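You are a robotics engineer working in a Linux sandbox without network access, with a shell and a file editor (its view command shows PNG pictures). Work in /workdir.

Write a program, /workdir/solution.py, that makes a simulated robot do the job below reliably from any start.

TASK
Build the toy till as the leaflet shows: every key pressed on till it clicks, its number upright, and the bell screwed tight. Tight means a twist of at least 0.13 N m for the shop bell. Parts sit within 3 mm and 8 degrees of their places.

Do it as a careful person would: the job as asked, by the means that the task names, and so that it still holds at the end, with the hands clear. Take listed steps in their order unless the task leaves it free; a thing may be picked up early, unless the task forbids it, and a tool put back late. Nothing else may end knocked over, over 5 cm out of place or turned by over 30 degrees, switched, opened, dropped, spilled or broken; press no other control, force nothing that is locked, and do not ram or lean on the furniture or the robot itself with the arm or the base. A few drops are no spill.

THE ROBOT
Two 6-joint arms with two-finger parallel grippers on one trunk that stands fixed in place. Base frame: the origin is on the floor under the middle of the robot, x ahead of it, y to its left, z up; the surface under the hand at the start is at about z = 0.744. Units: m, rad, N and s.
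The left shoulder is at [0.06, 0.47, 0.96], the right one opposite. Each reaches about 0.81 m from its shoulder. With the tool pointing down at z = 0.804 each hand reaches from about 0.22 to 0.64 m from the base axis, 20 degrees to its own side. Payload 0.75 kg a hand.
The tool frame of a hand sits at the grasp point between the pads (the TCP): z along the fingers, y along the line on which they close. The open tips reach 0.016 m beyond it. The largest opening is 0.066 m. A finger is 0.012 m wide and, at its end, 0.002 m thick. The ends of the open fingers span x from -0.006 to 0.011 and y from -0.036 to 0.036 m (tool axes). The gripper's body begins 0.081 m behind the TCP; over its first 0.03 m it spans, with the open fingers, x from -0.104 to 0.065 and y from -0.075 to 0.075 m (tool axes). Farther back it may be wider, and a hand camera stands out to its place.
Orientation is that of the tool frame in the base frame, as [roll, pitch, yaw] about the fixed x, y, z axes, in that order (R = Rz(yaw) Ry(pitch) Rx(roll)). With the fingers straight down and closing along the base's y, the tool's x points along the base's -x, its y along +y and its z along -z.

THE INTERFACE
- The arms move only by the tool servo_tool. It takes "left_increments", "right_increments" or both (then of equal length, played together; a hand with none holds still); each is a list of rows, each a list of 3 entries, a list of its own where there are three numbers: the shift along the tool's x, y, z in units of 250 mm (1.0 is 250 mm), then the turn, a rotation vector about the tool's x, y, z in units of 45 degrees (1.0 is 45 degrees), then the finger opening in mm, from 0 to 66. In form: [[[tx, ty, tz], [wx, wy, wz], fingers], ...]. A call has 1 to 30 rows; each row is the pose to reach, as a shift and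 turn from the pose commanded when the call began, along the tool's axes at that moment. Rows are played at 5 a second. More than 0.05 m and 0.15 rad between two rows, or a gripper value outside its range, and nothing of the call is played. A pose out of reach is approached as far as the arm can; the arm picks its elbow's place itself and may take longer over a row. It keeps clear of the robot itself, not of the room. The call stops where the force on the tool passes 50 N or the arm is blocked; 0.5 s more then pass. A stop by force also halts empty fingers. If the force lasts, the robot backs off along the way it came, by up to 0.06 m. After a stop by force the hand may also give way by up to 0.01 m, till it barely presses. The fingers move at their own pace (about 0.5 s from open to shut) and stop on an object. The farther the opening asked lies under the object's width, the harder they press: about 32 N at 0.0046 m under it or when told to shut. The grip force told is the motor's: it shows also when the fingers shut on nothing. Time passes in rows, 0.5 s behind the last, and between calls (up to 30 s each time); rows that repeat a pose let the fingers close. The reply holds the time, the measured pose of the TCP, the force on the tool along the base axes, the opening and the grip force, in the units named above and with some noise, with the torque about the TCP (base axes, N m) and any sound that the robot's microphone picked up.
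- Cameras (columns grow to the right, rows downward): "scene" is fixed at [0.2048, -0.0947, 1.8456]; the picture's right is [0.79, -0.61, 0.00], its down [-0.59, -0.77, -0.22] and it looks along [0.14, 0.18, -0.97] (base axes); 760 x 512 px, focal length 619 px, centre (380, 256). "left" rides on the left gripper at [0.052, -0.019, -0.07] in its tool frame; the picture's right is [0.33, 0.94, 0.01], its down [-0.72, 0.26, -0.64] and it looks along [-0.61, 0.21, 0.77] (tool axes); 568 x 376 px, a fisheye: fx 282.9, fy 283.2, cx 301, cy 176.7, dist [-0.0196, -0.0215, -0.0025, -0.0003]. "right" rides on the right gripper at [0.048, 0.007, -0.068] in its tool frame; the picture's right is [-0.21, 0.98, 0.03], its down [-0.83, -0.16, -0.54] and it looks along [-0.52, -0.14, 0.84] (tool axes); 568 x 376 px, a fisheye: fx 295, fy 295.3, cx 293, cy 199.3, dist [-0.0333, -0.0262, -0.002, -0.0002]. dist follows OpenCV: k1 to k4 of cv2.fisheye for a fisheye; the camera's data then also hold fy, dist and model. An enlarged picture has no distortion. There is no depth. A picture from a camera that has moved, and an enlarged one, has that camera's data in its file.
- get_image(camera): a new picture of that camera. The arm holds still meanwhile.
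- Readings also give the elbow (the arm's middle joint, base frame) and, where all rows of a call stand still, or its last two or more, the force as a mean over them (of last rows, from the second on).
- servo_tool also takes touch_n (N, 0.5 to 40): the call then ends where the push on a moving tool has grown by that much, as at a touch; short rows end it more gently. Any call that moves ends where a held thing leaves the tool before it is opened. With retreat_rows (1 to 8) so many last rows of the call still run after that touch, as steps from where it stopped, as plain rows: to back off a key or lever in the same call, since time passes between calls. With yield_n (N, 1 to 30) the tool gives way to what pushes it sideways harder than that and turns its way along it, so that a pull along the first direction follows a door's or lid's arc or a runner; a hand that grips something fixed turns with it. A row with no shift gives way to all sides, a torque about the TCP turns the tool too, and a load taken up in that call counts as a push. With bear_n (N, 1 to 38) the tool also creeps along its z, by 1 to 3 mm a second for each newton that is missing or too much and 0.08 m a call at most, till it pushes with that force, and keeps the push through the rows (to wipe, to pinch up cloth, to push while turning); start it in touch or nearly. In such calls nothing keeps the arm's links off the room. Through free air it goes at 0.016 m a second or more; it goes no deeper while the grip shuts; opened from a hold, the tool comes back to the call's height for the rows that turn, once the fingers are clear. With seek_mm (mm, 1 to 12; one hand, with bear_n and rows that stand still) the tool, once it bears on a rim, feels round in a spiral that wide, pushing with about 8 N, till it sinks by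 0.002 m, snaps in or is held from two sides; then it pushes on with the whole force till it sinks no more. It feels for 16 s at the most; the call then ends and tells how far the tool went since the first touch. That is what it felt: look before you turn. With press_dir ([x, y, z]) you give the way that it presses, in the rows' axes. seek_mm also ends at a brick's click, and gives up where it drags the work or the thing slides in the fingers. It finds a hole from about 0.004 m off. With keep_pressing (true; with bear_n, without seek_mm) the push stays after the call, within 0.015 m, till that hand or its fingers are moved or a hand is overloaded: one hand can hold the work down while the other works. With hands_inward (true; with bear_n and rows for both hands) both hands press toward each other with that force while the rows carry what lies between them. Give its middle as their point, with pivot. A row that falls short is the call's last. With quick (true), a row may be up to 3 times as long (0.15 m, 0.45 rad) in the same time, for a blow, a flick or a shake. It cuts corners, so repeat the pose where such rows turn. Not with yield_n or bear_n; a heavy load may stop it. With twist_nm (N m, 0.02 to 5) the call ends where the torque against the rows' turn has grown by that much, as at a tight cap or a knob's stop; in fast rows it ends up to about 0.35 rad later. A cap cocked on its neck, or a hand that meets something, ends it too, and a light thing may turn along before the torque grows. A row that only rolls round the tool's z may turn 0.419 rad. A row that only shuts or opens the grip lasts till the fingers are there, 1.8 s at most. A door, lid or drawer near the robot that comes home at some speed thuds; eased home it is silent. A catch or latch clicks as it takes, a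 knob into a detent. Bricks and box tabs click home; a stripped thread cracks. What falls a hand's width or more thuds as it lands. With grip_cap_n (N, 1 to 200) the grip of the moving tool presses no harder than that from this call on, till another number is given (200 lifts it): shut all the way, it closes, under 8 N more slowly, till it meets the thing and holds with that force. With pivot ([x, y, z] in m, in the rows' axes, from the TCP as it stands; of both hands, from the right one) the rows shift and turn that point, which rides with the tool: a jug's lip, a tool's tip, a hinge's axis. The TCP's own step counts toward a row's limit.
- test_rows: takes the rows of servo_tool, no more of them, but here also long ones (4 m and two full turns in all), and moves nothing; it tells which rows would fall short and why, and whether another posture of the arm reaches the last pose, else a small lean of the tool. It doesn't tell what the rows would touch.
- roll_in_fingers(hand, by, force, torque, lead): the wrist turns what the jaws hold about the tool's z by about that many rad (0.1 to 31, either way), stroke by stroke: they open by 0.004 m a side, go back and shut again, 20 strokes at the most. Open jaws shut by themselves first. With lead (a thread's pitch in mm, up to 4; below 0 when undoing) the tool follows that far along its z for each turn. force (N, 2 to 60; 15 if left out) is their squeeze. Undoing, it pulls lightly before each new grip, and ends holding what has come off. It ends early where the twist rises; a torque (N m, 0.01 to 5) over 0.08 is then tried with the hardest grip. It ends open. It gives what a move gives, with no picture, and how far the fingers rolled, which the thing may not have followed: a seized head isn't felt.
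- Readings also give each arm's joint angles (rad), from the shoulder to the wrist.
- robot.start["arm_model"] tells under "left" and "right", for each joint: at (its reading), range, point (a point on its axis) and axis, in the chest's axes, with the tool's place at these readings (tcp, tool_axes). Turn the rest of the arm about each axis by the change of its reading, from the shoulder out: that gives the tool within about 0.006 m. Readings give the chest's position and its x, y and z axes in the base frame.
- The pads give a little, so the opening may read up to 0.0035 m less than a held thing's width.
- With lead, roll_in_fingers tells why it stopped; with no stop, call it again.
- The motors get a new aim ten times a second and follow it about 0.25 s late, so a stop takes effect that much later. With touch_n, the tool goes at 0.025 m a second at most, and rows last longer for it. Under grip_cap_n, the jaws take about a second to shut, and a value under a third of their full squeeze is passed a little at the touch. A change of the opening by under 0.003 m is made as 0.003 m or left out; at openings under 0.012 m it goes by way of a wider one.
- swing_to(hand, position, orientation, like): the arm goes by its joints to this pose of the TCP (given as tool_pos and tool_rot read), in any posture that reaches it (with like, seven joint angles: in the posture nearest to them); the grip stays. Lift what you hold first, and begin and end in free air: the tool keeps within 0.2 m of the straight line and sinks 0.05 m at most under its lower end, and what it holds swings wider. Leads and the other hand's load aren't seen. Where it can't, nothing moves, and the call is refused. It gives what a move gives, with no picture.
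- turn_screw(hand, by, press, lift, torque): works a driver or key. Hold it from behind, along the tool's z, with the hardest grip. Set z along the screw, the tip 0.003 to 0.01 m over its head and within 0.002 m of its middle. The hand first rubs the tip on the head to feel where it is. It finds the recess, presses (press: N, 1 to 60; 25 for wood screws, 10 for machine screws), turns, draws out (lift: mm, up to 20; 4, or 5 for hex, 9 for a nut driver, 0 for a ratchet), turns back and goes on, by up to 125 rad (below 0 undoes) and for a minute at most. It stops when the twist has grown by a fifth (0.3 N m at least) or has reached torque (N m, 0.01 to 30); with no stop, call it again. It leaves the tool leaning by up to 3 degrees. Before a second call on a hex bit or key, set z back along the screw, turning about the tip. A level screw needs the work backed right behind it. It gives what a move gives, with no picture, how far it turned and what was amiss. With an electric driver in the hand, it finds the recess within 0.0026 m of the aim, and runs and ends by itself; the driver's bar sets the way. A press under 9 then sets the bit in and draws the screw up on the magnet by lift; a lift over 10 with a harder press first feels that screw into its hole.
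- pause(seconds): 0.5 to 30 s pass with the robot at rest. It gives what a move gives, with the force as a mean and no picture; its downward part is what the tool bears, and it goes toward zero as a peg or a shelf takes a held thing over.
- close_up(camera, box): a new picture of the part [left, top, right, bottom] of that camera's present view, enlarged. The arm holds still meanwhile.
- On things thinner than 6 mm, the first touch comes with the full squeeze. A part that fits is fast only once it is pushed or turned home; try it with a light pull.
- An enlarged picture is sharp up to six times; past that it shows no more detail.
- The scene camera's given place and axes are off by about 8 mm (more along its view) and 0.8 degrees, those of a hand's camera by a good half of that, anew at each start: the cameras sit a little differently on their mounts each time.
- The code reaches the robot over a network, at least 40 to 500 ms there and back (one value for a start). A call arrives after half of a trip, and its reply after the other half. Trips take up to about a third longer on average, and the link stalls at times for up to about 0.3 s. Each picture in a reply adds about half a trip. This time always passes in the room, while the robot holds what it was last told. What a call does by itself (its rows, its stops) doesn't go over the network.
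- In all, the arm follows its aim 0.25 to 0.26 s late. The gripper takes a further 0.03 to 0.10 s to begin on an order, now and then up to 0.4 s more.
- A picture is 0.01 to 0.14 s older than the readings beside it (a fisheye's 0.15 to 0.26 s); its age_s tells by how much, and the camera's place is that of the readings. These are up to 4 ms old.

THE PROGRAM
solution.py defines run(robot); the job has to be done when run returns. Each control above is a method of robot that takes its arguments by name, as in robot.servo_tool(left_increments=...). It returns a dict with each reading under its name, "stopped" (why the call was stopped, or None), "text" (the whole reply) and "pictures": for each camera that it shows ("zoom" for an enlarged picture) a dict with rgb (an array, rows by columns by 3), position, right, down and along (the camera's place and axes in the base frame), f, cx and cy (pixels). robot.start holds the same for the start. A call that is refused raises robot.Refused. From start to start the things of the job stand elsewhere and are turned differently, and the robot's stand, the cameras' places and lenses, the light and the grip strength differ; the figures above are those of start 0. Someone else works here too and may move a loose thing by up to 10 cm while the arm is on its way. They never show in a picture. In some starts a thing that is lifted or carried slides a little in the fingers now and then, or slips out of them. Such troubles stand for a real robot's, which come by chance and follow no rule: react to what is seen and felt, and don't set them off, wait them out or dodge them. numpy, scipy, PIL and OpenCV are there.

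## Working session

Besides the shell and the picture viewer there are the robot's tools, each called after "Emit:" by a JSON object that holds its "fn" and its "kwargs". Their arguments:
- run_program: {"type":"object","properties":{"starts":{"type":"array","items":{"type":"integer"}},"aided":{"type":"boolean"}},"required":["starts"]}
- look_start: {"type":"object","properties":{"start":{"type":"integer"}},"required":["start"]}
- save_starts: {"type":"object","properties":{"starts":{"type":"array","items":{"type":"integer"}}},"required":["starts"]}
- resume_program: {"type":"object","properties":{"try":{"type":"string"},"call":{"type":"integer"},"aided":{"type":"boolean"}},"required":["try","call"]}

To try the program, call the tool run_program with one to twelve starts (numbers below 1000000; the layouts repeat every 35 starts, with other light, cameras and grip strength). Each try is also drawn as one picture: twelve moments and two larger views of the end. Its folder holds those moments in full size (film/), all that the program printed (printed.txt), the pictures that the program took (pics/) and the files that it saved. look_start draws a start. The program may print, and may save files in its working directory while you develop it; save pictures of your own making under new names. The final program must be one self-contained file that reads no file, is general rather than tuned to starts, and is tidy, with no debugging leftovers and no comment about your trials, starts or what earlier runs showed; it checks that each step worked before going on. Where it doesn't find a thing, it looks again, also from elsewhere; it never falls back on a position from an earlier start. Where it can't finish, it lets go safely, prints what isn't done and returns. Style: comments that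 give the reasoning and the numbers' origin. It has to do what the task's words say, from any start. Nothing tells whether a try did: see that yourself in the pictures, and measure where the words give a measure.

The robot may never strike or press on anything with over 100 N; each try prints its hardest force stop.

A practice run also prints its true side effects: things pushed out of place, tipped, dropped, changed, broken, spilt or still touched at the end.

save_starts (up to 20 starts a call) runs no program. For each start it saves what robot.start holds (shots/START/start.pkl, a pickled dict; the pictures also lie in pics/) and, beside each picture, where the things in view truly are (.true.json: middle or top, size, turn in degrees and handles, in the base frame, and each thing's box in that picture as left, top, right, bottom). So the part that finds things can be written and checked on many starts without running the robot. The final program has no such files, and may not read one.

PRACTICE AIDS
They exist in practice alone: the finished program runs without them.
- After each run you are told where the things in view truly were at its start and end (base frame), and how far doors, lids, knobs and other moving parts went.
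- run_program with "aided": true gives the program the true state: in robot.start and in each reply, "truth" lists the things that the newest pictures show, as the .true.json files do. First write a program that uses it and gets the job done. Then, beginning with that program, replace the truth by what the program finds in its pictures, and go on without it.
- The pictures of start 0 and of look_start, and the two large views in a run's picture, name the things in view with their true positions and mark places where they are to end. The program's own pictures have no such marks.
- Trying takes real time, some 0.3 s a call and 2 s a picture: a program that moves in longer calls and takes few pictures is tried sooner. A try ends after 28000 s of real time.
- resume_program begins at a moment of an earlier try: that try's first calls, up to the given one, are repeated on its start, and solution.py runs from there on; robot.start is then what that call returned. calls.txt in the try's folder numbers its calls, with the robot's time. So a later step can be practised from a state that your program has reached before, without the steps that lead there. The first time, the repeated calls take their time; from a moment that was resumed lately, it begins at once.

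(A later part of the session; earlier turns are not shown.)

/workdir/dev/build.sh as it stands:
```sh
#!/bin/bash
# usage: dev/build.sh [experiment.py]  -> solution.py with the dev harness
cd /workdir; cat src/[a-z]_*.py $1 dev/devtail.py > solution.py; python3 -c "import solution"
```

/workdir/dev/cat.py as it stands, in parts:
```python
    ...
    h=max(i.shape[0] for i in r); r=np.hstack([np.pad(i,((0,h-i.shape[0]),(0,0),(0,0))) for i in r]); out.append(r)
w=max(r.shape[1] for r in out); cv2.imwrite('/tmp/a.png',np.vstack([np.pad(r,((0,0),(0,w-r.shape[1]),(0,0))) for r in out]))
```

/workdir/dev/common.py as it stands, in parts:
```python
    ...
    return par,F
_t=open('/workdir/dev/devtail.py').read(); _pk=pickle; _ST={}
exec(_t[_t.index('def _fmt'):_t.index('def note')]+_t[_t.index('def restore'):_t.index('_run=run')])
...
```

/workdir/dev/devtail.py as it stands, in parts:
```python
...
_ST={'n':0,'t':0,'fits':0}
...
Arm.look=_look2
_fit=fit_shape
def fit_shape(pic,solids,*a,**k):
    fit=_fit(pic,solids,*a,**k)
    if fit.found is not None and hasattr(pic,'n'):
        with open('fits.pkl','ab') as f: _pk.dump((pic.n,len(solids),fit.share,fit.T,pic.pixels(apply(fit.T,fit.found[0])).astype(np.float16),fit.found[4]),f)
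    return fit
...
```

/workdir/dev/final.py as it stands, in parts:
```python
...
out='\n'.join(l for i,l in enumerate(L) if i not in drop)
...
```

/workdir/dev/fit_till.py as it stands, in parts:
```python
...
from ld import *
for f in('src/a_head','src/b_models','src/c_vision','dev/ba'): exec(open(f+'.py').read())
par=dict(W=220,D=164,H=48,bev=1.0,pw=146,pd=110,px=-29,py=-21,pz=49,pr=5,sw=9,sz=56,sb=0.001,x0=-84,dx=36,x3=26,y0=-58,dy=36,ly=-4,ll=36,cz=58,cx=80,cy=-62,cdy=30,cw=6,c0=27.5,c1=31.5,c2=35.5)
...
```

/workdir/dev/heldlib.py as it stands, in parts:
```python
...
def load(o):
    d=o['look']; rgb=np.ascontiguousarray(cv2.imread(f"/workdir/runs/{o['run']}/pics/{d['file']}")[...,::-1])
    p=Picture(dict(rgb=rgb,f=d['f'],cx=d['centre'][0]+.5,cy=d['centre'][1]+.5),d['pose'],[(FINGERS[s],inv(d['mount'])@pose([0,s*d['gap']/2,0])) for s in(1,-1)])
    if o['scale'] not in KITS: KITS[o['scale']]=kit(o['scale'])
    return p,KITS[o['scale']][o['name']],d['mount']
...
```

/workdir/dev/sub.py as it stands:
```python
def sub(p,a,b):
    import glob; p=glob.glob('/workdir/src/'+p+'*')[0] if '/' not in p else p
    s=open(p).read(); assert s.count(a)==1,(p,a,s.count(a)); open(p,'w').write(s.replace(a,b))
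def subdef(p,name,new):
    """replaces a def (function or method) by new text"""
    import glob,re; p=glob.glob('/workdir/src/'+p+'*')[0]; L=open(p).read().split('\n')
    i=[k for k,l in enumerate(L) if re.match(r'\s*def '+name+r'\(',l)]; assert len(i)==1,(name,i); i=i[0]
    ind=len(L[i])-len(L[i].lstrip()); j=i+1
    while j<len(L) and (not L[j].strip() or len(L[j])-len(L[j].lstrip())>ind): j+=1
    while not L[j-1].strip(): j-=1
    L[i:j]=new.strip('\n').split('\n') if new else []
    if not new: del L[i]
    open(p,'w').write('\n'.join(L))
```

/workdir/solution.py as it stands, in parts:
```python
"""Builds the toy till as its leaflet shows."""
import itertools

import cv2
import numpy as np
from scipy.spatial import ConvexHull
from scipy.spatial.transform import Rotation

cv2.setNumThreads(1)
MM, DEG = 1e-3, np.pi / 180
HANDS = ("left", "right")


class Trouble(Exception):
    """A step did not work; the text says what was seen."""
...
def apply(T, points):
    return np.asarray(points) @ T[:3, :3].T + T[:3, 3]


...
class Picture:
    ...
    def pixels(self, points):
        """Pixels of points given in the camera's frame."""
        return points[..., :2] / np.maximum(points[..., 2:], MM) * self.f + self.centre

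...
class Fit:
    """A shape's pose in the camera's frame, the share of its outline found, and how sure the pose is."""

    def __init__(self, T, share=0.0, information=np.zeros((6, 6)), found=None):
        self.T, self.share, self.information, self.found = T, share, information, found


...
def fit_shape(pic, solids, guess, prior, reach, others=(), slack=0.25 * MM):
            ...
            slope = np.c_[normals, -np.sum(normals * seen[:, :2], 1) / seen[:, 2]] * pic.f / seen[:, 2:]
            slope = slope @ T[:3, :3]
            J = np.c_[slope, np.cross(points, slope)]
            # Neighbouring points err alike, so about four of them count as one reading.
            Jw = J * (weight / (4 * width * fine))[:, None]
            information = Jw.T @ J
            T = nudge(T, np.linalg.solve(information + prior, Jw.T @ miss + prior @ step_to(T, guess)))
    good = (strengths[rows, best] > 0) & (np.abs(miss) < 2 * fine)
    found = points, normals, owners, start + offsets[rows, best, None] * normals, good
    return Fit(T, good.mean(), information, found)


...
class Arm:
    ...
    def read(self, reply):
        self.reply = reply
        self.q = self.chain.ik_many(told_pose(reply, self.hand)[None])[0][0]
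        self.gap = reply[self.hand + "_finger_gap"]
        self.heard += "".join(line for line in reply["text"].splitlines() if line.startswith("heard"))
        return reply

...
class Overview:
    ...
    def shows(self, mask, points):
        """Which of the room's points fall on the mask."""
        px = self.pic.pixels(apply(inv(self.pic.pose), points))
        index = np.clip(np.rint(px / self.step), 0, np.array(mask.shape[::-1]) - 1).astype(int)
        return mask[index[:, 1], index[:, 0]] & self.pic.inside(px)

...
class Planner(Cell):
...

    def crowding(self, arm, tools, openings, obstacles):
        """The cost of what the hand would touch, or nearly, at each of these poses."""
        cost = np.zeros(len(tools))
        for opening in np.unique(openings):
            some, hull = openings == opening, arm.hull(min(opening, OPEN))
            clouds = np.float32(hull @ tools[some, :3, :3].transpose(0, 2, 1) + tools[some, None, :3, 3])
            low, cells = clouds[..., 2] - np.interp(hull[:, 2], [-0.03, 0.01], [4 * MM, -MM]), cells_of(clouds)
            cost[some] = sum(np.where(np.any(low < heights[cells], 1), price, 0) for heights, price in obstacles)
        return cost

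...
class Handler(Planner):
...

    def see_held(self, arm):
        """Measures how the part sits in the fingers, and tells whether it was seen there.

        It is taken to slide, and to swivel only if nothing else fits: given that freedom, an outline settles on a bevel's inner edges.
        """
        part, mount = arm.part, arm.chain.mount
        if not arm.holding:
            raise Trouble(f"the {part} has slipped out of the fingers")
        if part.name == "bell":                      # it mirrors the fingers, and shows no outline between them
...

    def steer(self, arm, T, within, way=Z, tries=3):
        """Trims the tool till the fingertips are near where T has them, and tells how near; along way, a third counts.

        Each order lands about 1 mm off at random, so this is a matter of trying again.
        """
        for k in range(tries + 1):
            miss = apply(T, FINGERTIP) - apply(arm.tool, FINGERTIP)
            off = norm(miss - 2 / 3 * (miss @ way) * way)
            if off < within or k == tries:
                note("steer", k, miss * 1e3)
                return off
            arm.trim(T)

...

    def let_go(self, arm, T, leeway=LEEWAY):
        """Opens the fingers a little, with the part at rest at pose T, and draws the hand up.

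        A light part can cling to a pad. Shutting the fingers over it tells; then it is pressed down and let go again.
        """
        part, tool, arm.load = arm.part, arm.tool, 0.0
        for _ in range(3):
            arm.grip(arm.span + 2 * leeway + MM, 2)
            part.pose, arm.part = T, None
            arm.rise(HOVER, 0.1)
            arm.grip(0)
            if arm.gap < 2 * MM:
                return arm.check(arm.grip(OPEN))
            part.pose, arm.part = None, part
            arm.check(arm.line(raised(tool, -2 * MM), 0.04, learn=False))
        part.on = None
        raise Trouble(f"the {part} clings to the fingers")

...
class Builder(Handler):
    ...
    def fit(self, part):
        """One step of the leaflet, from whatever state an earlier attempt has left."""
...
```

```bash
cd /workdir && sed -n 82,400p src/g_cell.py
```

```text
    def travel(self, arm, target, speed=0.3):
        """Takes the tool, with what it holds, to a pose: by the lowest arch that clears everything."""
        if self.busy not in (None, arm.hand):
            other = self.arms[self.busy]
            self.travel(other, other.chain.fk(REST))
        self.busy = arm.hand
        if not arm.aim_known:
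            arm.swing(arm.near(raised(arm.tool, 0.01)))
        points = np.vstack([arm.hull(arm.gap)] + ([apply(arm.held, edge_points(arm.part.solids[:1]))] if arm.part else []))
        heights = cv2.dilate(np.maximum(self.heights([arm.part]), self.clutter), disc(8 * MM))
        ends, best = (arm.tool, target), (np.inf, None)
        for rise in np.arange(0, 0.27, 0.03):
            top = min(T[2, 3] for T in ends) + rise
            stops = [arm.angles] + [arm.near(raised(T, max(0, top - T[2, 3]))) for T in ends] + [arm.near(target)]
            path = np.vstack([np.linspace(a, b, 2 + int(np.abs(a - b).max() / 0.04)) for a, b in zip(stops, stops[1:])])
            clouds = np.array([apply(arm.chain.fk(q), points) for q in path])
            dips = np.maximum(heights[cells_of(clouds)] + 15 * MM - clouds[..., 2], 0).sum(1)
            # Near its two ends the tool may be as close to things as it is at these.
            near_end = np.min([norm(clouds[..., :2] - clouds[k, :, :2]).max(1) for k in (0, -1)], 0) < 6 * MM
            best = min(best, (np.max(dips * ~near_end) + 0.01 * rise, stops), key=lambda b: b[0])
            if best[0] <= 0.01 * rise:
                break
        arm.check(arm.follow([[stop] for stop in best[1][1:]], speed))

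    def view_from(self, arm, point, distance, spin=0.0, side=0.0, lean=-10 * DEG):
        """Takes an empty hand to where it sees the point, leaning no more than its reach needs."""
        views = np.array([lookout(arm, point, distance, lean + more * DEG, spin, side) for more in range(0, 70, 4)])
        clouds = np.array([apply(T, arm.hull(OPEN)) for T in views])
        heights = cv2.dilate(np.maximum(self.heights(), self.clutter), disc(0.015))
        ok = arm.chain.ik_many(views, 0.01)[1] & np.all(clouds[..., 2] > heights[cells_of(clouds)] + 0.02, 1)
        if ok.any():
            arm.opening = OPEN
            self.travel(arm, views[ok][0])
        return ok.any()

    def nearest_arm(self, point):
        return min(self.arms.values(), key=lambda arm: norm(point - arm.chain.shoulder) - 0.1 * (arm.hand == self.busy))

    def built(self, pic):
        """The solids of the till and of the parts on it, in the till's frame.

        The drawer's front, and any side seen so aslant that it mirrors the table, would give false edges; they are masked.
        """
        camera = (inv(self.till.pose) @ pic.pose)[:3, 3]
        masks = [mask.resized(self.scale) for mask in SIDES
                 if mask is SIDES[0] or 0 < (camera - mask.middle * self.scale)[:2] @ unit(mask.middle[:2]) < 0.4 * camera[2]]
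        return self.till.solids + masks + [solid.moved(inv(self.till.pose) @ part.pose, part.name in STEMS)
                                           for part in self.pieces if part.on is self.till for solid in part.solids]

    def find_till_again(self):
        """Looks for the till from above, wherever about its last place it may now stand."""
        till = self.till
        for spin, arm in itertools.product((0, 60 * DEG), sorted(self.arms.values(), key=lambda a: a.hand != self.busy)):
            if self.view_from(arm, till.pose[:3, 3], 0.38, spin):
                pic = arm.look_at(till.pose[:3, 3], 0.27)
                T, share = settle(pic, self.built(pic), till.pose, pic.fingers, 0.012)
                if share < 0.8:
                    fit = find_till(pic, self.table, self.built(pic))
                    if fit.share > share:
                        T, share = settle(pic, self.built(pic), levelled(pic.pose @ fit.T, self.table), pic.fingers, 8 * MM)
                note("find_till_again", share, T)
                if share > 0.7:
                    return self.put(till, T)
        raise Trouble("the till is not to be seen")

    def examine(self, arm, spot, level, length, candidates, fallen):
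        """Takes a close picture of a spot, and notes a candidate that is seen there better than it was before."""
        if candidates[0].colour == "brown" and self.clutter[cells_of(spot)] > self.table + MM:
            return                                   # a wooden stand has a coin's colour, and edges enough
        pic = arm.look_at(spot, 1.6 * max(part.radius for part in candidates) + 0.015)
        unsure = [p for p in self.parts.values() if p.score < SURE or p.on in candidates]
        others = self.hiding(pic, unsure)
        score, T, part = identify(pic, spot, length, level, candidates, others, fallen, level > self.table)
        note("identify", spot, length, part.name, score)
        if part.name == "rack":                      # the rack counts as found when its coins are
            for coin, share, P in coins_in_rack(pic, self.parts, T, others) if score > 0.85 else ():
                if share > coin.score and coin.on is not self.till:
                    coin.pose, coin.score, coin.on, part.pose = P, share, part, T
            part.score = min(self.parts[name].score for name in SLOTS)
        elif score >= SURE or score > part.score and not any(overlap(apply(T, 0.8 * part.points), apply(P, solids[0].points))
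                                                             for solids, P in self.bodies(unsure + [self.till] * int(level > self.table))):
            part.pose, part.score, part.on = T, score, None

    def look_round(self, arm, point, wanted, fallen=False):
        """Takes a wide picture, and a closer one of each patch in it that may be a wanted part."""
        view = Overview(arm.look_at(point, 0.18), self.table)
        for colour in ("yellow", "blue", "green", "wood", "brown", "grey", "chrome"):
            open_ = [part for part in wanted if part.score < SURE]
            for pixel, length in list(view.patches(colour, self.bodies(open_, view.pic.pose))):
                candidates = [part for part in open_ if part.colour == colour and part.score < SURE
                              and (1.2 if colour == "wood" else 0.4) * part.radius < length < 2 * part.radius + 0.025]
                if candidates:
                    self.examine(arm, on_level(view.pic, pixel, self.table + 0.015), self.table, length, candidates, fallen)
        return view

    def comb(self, arm, view, part):
        """Tries the part's outline on everything unexplained on the table, and on all of its colour that has fallen on the till."""
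        pic, others = view.pic, self.hiding(view.pic, [part])
        deck = apply(self.till.pose, np.mgrid[-96:97:16, -72:73:16, DECK + 4:DECK + 5].reshape(3, -1).T * MM * self.scale)
        alike = np.isin(view.tints, TINTS[part.colour]) & ~view.covered(self.hiding(pic, [part, self.till, self.parts["drawer"]]), 2)
        trials = [(pixel, self.table) for pixel in view.unexplained(others)]
        trials += [(pic.pixels(apply(inv(pic.pose), spot + 8 * MM * Z)), spot[2]) for spot in deck[view.shows(alike, deck + 8 * MM * Z)]]
        fits = [(*locate(pic, part, pixel, 0.015, level, part.rests, others, level > self.table), level) for pixel, level in trials]
        for T, share, level in sorted(fits, key=lambda f: -f[1])[:4]:
            if share > 0.6 and part.score < SURE:
                self.examine(arm, apply(T, part.middle), level, 2 * part.radius, [part], True)

    def find(self, part, near=None):
        """Looks for a part: from several sides about a point, or about a doubtful sighting; else all over the table."""
        part.lose()
        wanted = [part]
        if part.name in SLOTS:
            wanted.append(self.parts["rack"])
            wanted[1].score = 0.0

        def look(point, *stance):
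            arm = self.nearest_arm(point)
            if part.score < SURE and self.view_from(arm, point, *stance):
                view = self.look_round(arm, point, wanted, True)
                if part.score < LIKELY and part.name != "drawer":        # its colour can't be missed
                    self.comb(arm, view, part)

        def circle_round(point):
            for distance, spin, side, lean in ((0.34, 0, 0, -10), (0.24, 70, 20, 10), (0.24, -70, -20, 10), (0.24, 150, 0, -15)):
                look(point if part.score < LIKELY else part.pose[:3, 3], distance, spin * DEG, side * DEG, lean * DEG)

        points = [np.array([x, y * side, self.table]) for side in (1, -1) for x, y in LOOKOUTS]
        if near is not None:
            points.sort(key=lambda point: norm(point - near))
            circle_round(np.r_[near[:2], self.table])
        for point in points:
            best = part.score
            if best < LIKELY:
                look(point, 0.3, 40 * DEG)
                if part.score > best:
                    circle_round(part.pose[:3, 3])
        note("find", part.name, part.score, part.pose)
        if part.pose is None:
            raise Trouble(f"the {part} is not to be found")

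    def survey(self):
        """Looks over the whole table for the parts, for bare table, and for what else stands there."""
        self.clutter, views = np.full(GRID, self.table + 0.12, np.float32), []
        for arm in self.arms.values():
            for x, y in LOOKOUTS:
                point = np.array([x, y * np.sign(arm.chain.shoulder[1]), self.table])
                if self.view_from(arm, point, 0.38):
                    views.append(self.look_round(arm, point, [p for p in self.parts.values() if p.name not in SLOTS]))
                    views[-1].pic.forget()
        self.find_till_again()
        self.map_table(views)
        checkpoint(self, "surveyed")
        for part in self.pieces:
            if part.score < SURE:
                self.find(part, None if part.pose is None else part.pose[:3, 3])
        self.map_table(views)

    def map_table(self, views):
        """Table is where any view shows it. Wood, card and paper stand where none does, as high as no view sees past."""
        shape = np.array(GRID) // 2
        ground = np.c_[CORNER + (np.indices(shape).reshape(2, -1).T + 0.25) * 2 * CELL, np.full(shape.prod(), self.table)]
        bare = np.any([view.shows(view.bare, ground) for view in views], 0)
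        known = [view.covered(self.bodies((), view.pic.pose), 3) & ~view.hidden for view in views]
        stuff = ~bare & np.any([view.shows(view.stuff & ~mask, ground) for view, mask in zip(views, known)], 0)
        tops = np.full(stuff.sum(), 0.2)
        for level in (0.16, 0.12, 0.09, 0.07, 0.055, 0.04, 0.03, 0.02, 0.01):
            points = ground[stuff] + [0, 0, level]
            for view, mask in zip(views, known):
                tops[view.shows(view.bare | (mask & (level > 0.05)), points)] = level
        clutter = np.zeros(len(ground), np.float32)
        clutter[stuff] = tops
        clutter = cv2.morphologyEx(clutter.reshape(shape), cv2.MORPH_OPEN, np.ones((3, 3)))
        labels = cv2.connectedComponents(np.uint8(clutter > 0))[1]
        clutter[np.bincount(labels.ravel())[labels] * (2 * CELL) ** 2 < 0.042 ** 2] = 0         # smaller than any stand: glare, or a part
        self.clutter = np.float32(self.table) + clutter.repeat(2, 0).repeat(2, 1)
        floor = np.uint8(bare.reshape(shape).repeat(2, 0).repeat(2, 1))
        for part in self.parts.values():
            if part.pose is not None:
                stamp(floor, apply(part.pose, part.points), 1)
        self.floor = (cv2.morphologyEx(floor, cv2.MORPH_CLOSE, disc(0.024)) > 0) & (self.clutter < self.table + MM)

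    def first_sight(self, arm):
        """The till's fit from a high lookout over the middle of the table, or from beside that."""
        side = np.sign(arm.chain.shoulder[1])
        for x, y in ((0.5, 0), (0.5, -0.15 * side), (0.5, 0.15 * side), (0.6, 0), (0.35, 0)):
            for lean in np.arange(15, 60, 5) * DEG:
                angles = arm.chain.ik(lookout(arm, np.array([x, y, self.table]), 0.46, lean, 0), 0.01)
                if angles is not None:
                    arm.swing(angles)
                    pic = arm.look_at(np.array([x, y, self.table]), 0.36)
                    fit = find_till(pic, self.table)
                    if fit.share > 0.7:
                        return pic.pose @ fit.T
                    break
        raise Trouble("the till is not to be seen")

    def circle_till(self, arm):
        """Looks at the till from varied postures, and at the fingers. Gives the sightings, and the best fit of the fingers."""
        till, sightings, fingers = self.first_sight(arm), [], Fit(None)
        for distance, lean, spin, side in ((0.38, 25, -120, 10), (0.25, 0, -70, -20), (0.36, 50, -25, 20), (0.25, 0, 0, 0),
                                           (0.40, 20, 35, -25), (0.25, 10, 80, 20), (0.30, 40, 130, -10)):
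            middle = apply(till, [0, 0, DECK * MM])
            views = [lookout(arm, middle, distance, (lean + more) * DEG, spin * DEG, side * DEG) for more in range(0, 45, 5)]
            angles, ok = arm.chain.ik_many(np.array(views), 0.02)
            ok &= np.array([apply(T, FINGERTIP)[2] for T in views]) > self.table + 0.125
            if not ok.any():
                continue
            arm.follow([angles[ok][:1]])
            pic = arm.look(apply(till, TILL[0].points * 1.25))
            fit = Fit(inv(pic.pose) @ till)
            for reach, slack in ((0.05, 2 * MM), (0.012, MM), (0.003, 0.25 * MM)):
                fit = fit_shape(pic, TILL, fit.T, belief([0.03] * 3 + [0.1] * 3), reach, pic.fingers, slack)
            if fit.share < 0.75:
                fit = find_till(pic, till[2, 3])
            if fit.share > 0.75:
                sightings.append((arm.hand, arm.q, fit))
                till = pic.pose @ fit.T
            if fingers.share < 0.97:
                fingers = max(self.see_fingers(arm), fingers, key=lambda f: f.share)
                arm.chain.mount = inv(fingers.T)
        arm.follow([[REST]])
        return sightings, fingers

    def measure_up(self):
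        """Calibrates both arms on the till. Its views agree to a misfit of 1 or so, unless it has been moved between them."""
        chains = {hand: arm.chain for hand, arm in self.arms.items()}
        for allowed in (1.3, 1.8, 2.5):
            for arm in self.arms.values():
                arm.chain.offsets, arm.chain.mount = np.zeros(6), arm.chain.told_mount
                arm.swing(REST)
            sightings, fingers = zip(*map(self.circle_till, self.arms.values()))
            if min(map(len, sightings)) < 4 or min(fit.share for fit in fingers) < 0.85:
                continue
            hand, q, fit = sightings[-1][-1]
            till = levelled(chains[hand].fk(q) @ chains[hand].mount @ fit.T, self.table)
            till, scale, misfit = calibrate(chains, sum(sightings, []), dict(zip(HANDS, fingers)), till)
            note("calibrated", list(map(len, sightings)), scale, misfit, till, [c.offsets * 1e3 for c in chains.values()])
            if misfit < allowed:
                self.parts, self.scale, self.table = kit(scale), scale, till[2, 3]
                self.till.pose, self.till.score = till, 1.0
                return
        raise Trouble("the cameras could not be calibrated")

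    @staticmethod
    def see_fingers(arm):
        pic = arm.look_at(apply(arm.tool, FINGERTIP / 2), 0.058)
        solids = [s.moved(pose([0, side * arm.gap / 2, 0])) for side in (1, -1) for s in FINGERS[side]]
        fits = []
        for depth in (-9 * MM, 0, 9 * MM):           # only the short tips tell the depth, so start from several
            fit = Fit(inv(nudge(arm.chain.told_mount, [0, 0, depth, 0, 0, 0])))
            for reach, slack in ((0.015, MM), (0.003, 0.4 * MM), (0.001, 0.15 * MM)):
                guess = pose(fit.T[:3, 3], arm.chain.told_mount[:3, :3].T)
                fit = fit_shape(pic, solids, guess, belief([0.01] * 3 + [0.007] * 3), reach, slack=slack)
            fits.append(fit)
        return max(fits, key=lambda f: f.share)
```

```bash
cd /workdir; ls shots | sort -n | tr '\n' ' '; ls shots/0 shots/0/pics; python3 -c "
import json;d=json.load(open(__import__('glob').glob('shots/0/pics/*scene.true.json')[0]));print(d.keys());print(d['things'][0]);print([t['name'] for t in d['things']])"
```

```text
0 1 2 3 4 5 6 7 8 9 10 11 12 13 14 15 16 17 18 19 20 21 22 23 24 25 26 27 28 29 30 31 32 33 34 shots/0:
pics
start.pkl

shots/0/pics:
000_left.json
000_left.png
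000_left.true.json
000_right.json
000_right.png
000_right.true.json
000_scene.json
000_scene.png
000_scene.true.json
dict_keys(['time_s', 'things'])
{'name': 'till body', 'centre': [0.477, -0.036, 0.783], 'size': [0.219, 0.163, 0.078], 'yaw': -96.0, 'tilt': 0, 'foot_top_z': [0.745, 0.822], 'box': [403, 197, 536, 322]}
['till body', 'cash insert', 'display post', 'price display', 'paper roll', 'gold play coin', 'silver play coin', 'brown play coin', 'number five key', 'number seven key', 'number two key', 'number nine key', 'number one key', 'number zero key', 'number eight key', 'number three key']
```

```bash
cd /workdir && cat > /tmp/t.py <<'E'
import cv2,numpy as np
from PIL import Image
ims=[cv2.resize(cv2.imread(f'shots/{s}/pics/000_scene.png'),None,fx=2,fy=2,interpolation=cv2.INTER_CUBIC) for s in range(35)]
ref=cv2.resize(cv2.imread('shots/19/pics/000_scene.png'),None,fx=2,fy=2,interpolation=cv2.INTER_CUBIC)
# the leaflet's corners in layout 19 (from the film of start 124)
k=2*760/594
quad=np.float32([[(325-23)*k,(562-600)*k],[(490-23)*k,(652-600)*k],[(426-23)*k,(761-600)*k],[(276-23)*k,(678-600)*k]])
W,H=256,190
H0=cv2.getPerspectiveTransform(quad,np.float32([[0,0],[W,0],[W,H],[0,H]]))
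mask=np.zeros(ref.shape[:2],np.uint8); cv2.fillConvexPoly(mask,np.int32(quad),255)
sift=cv2.SIFT_create(); k0,d0=sift.detectAndCompute(ref,mask); out=[]
for s,im in enumerate(ims):
    k1,d1=sift.detectAndCompute(im,None)
    m=[a for a,b in cv2.BFMatcher().knnMatch(d0,d1,k=2) if a.distance<0.8*b.distance]
    Hm,inl=cv2.findHomography(np.float32([k1[a.trainIdx].pt for a in m]),np.float32([k0[a.queryIdx].pt for a in m]),cv2.RANSAC,3) if len(m)>4 else (None,None)
    o=cv2.warpPerspective(im,H0@Hm,(W,H),flags=cv2.INTER_AREA) if Hm is not None else np.zeros((H,W,3),np.uint8)
    cv2.putText(o,str(s),(2,H-4),0,0.5,(0,160,0),2); out.append(o)
cv2.imwrite('/tmp/a.png',np.vstack([np.hstack(out[i:i+7]) for i in range(0,35,7)]))
E
python3 /tmp/t.py
cat > /tmp/e.py <<'E'
exec(open('/workdir/dev/sub.py').read())
sub('c_vision','''information=np.zeros((6, 6)), found=None):
        self.T, self.share, self.information, self.found = T, share, information, found''','''information=np.zeros((6, 6))):
        self.T, self.share, self.information = T, share, information''')
sub('c_vision','''    found = points, normals, owners, start + offsets[rows, best, None] * normals, good
    return Fit(T, good.mean(), information, found)''','''    return Fit(T, good.mean(), information)''')
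sub('h_plan','    def crowding(self, arm,','    @staticmethod\n    def crowding(arm,')
sub('i_hand','    def see_held(self, arm)','    @staticmethod\n    def see_held(arm)')
sub('i_hand','    def steer(self, arm,','    @staticmethod\n    def steer(arm,')
sub('i_hand','    def let_go(self, arm,','    @staticmethod\n    def let_go(arm,')
sub('/workdir/dev/devtail.py','''    if fit.found is not None and hasattr(pic,'n'):
        with open('fits.pkl','ab') as f: _pk.dump((pic.n,len(solids),fit.share,fit.T,pic.pixels(apply(fit.T,fit.found[0])).astype(np.float16),fit.found[4]),f)''','''    if fit.share and hasattr(pic,'n'):
        pts=_ST['outline']
        with open('fits.pkl','ab') as f: _pk.dump((pic.n,len(solids),fit.share,fit.T,pic.pixels(apply(fit.T,pts)).astype(np.float16),np.ones(len(pts),bool)),f)''')
sub('/workdir/dev/devtail.py','_fit=fit_shape\n','''_fit=fit_shape; _outline=outline
def outline(*a):
    r=_outline(*a); _ST['outline']=r[0]; return r
''')
sub('a_head','"""Builds the toy till as its leaflet shows."""','''"""Builds the toy till as its leaflet shows.

The leaflet's order: drawer, bell, keys 7 8 9, 4 5 6, 1 2 3 0, total key, coins, paper roll, post, display.

The seats have about 1 mm of play, while the arms' readings are off by millimetres and degrees. Hence:
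- Both arms and their hand cameras are first calibrated on the till, which also gives the table's height and the kit's size.
- Things are found by fitting their shapes' outlines to enlarged pictures. A key's number tells which it is and which way it lies.
- The till is carried to free table where both hands reach its seats upright; parts that lie there are set aside first.
- A held part and the till are measured with the same camera just before they meet, so that camera's errors cancel.
- Each step is checked, by the click, the twist or the camera. After a trouble the hands are emptied, what is near them
  is looked for anew, and the step is done again.

Units are m, rad and N, unless a comment or the factor MM or DEG says otherwise. A pose is a 4 x 4 matrix.
"""''')
E
python3 /tmp/e.py; python3 dev/final.py; cp solution.py old/final_a.py; dev/build.sh
```

```text
2335 lines; longest 146
```

View /tmp/a.png

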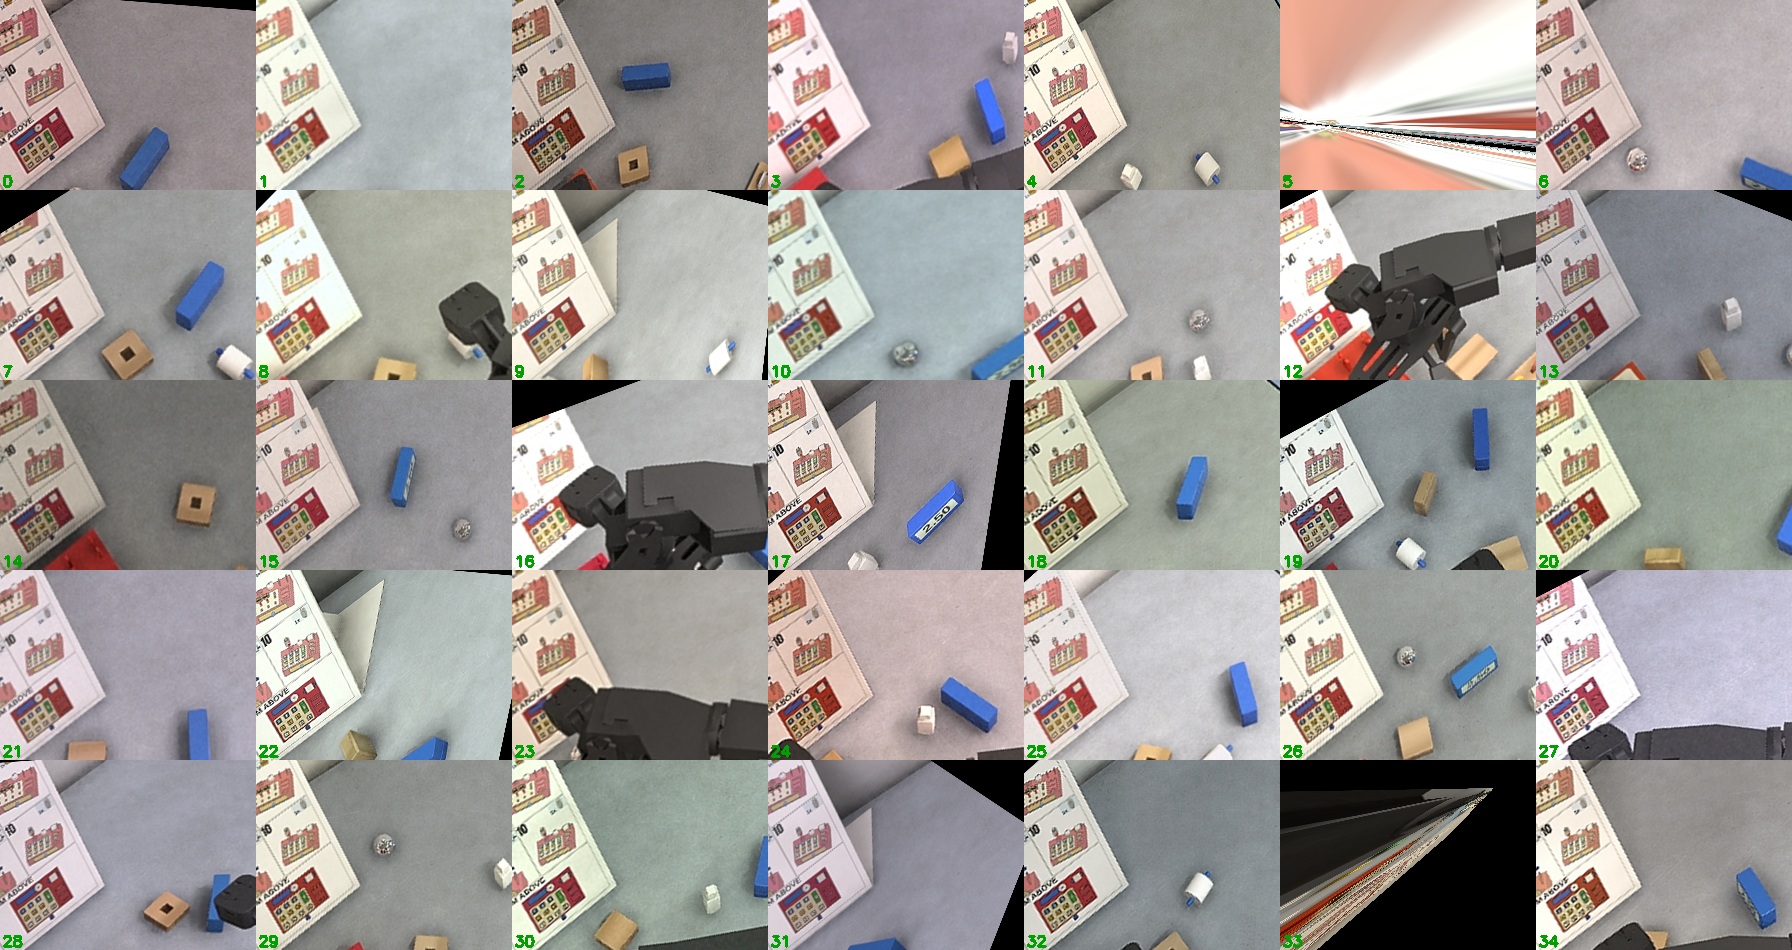

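```bash
cd /workdir && python3 - <<'E'
s=open('/tmp/t.py').read()
s=s.replace("cv2.resize(cv2.imread('shots/19/pics/000_scene.png'),None,fx=2,fy=2,interpolation=cv2.INTER_CUBIC)","cv2.resize(cv2.imread(sorted(__import__('glob').glob('runs/045_start124/film/*'))[4]),(1520,1024),interpolation=cv2.INTER_CUBIC)")
open('/tmp/t.py','w').write(s)
E
ls runs/045_start124/film | head -20 | tr '\n' ' '; python3 /tmp/t.py
```

```text
00_0s.png 01_16s.png 02_34s.png 03_50s.png 04_66s.png 05_83s.png 06_106s.png 07_128s.png 08_154s.png 09_188s.png 10_223s.png 11_261s.png 
```

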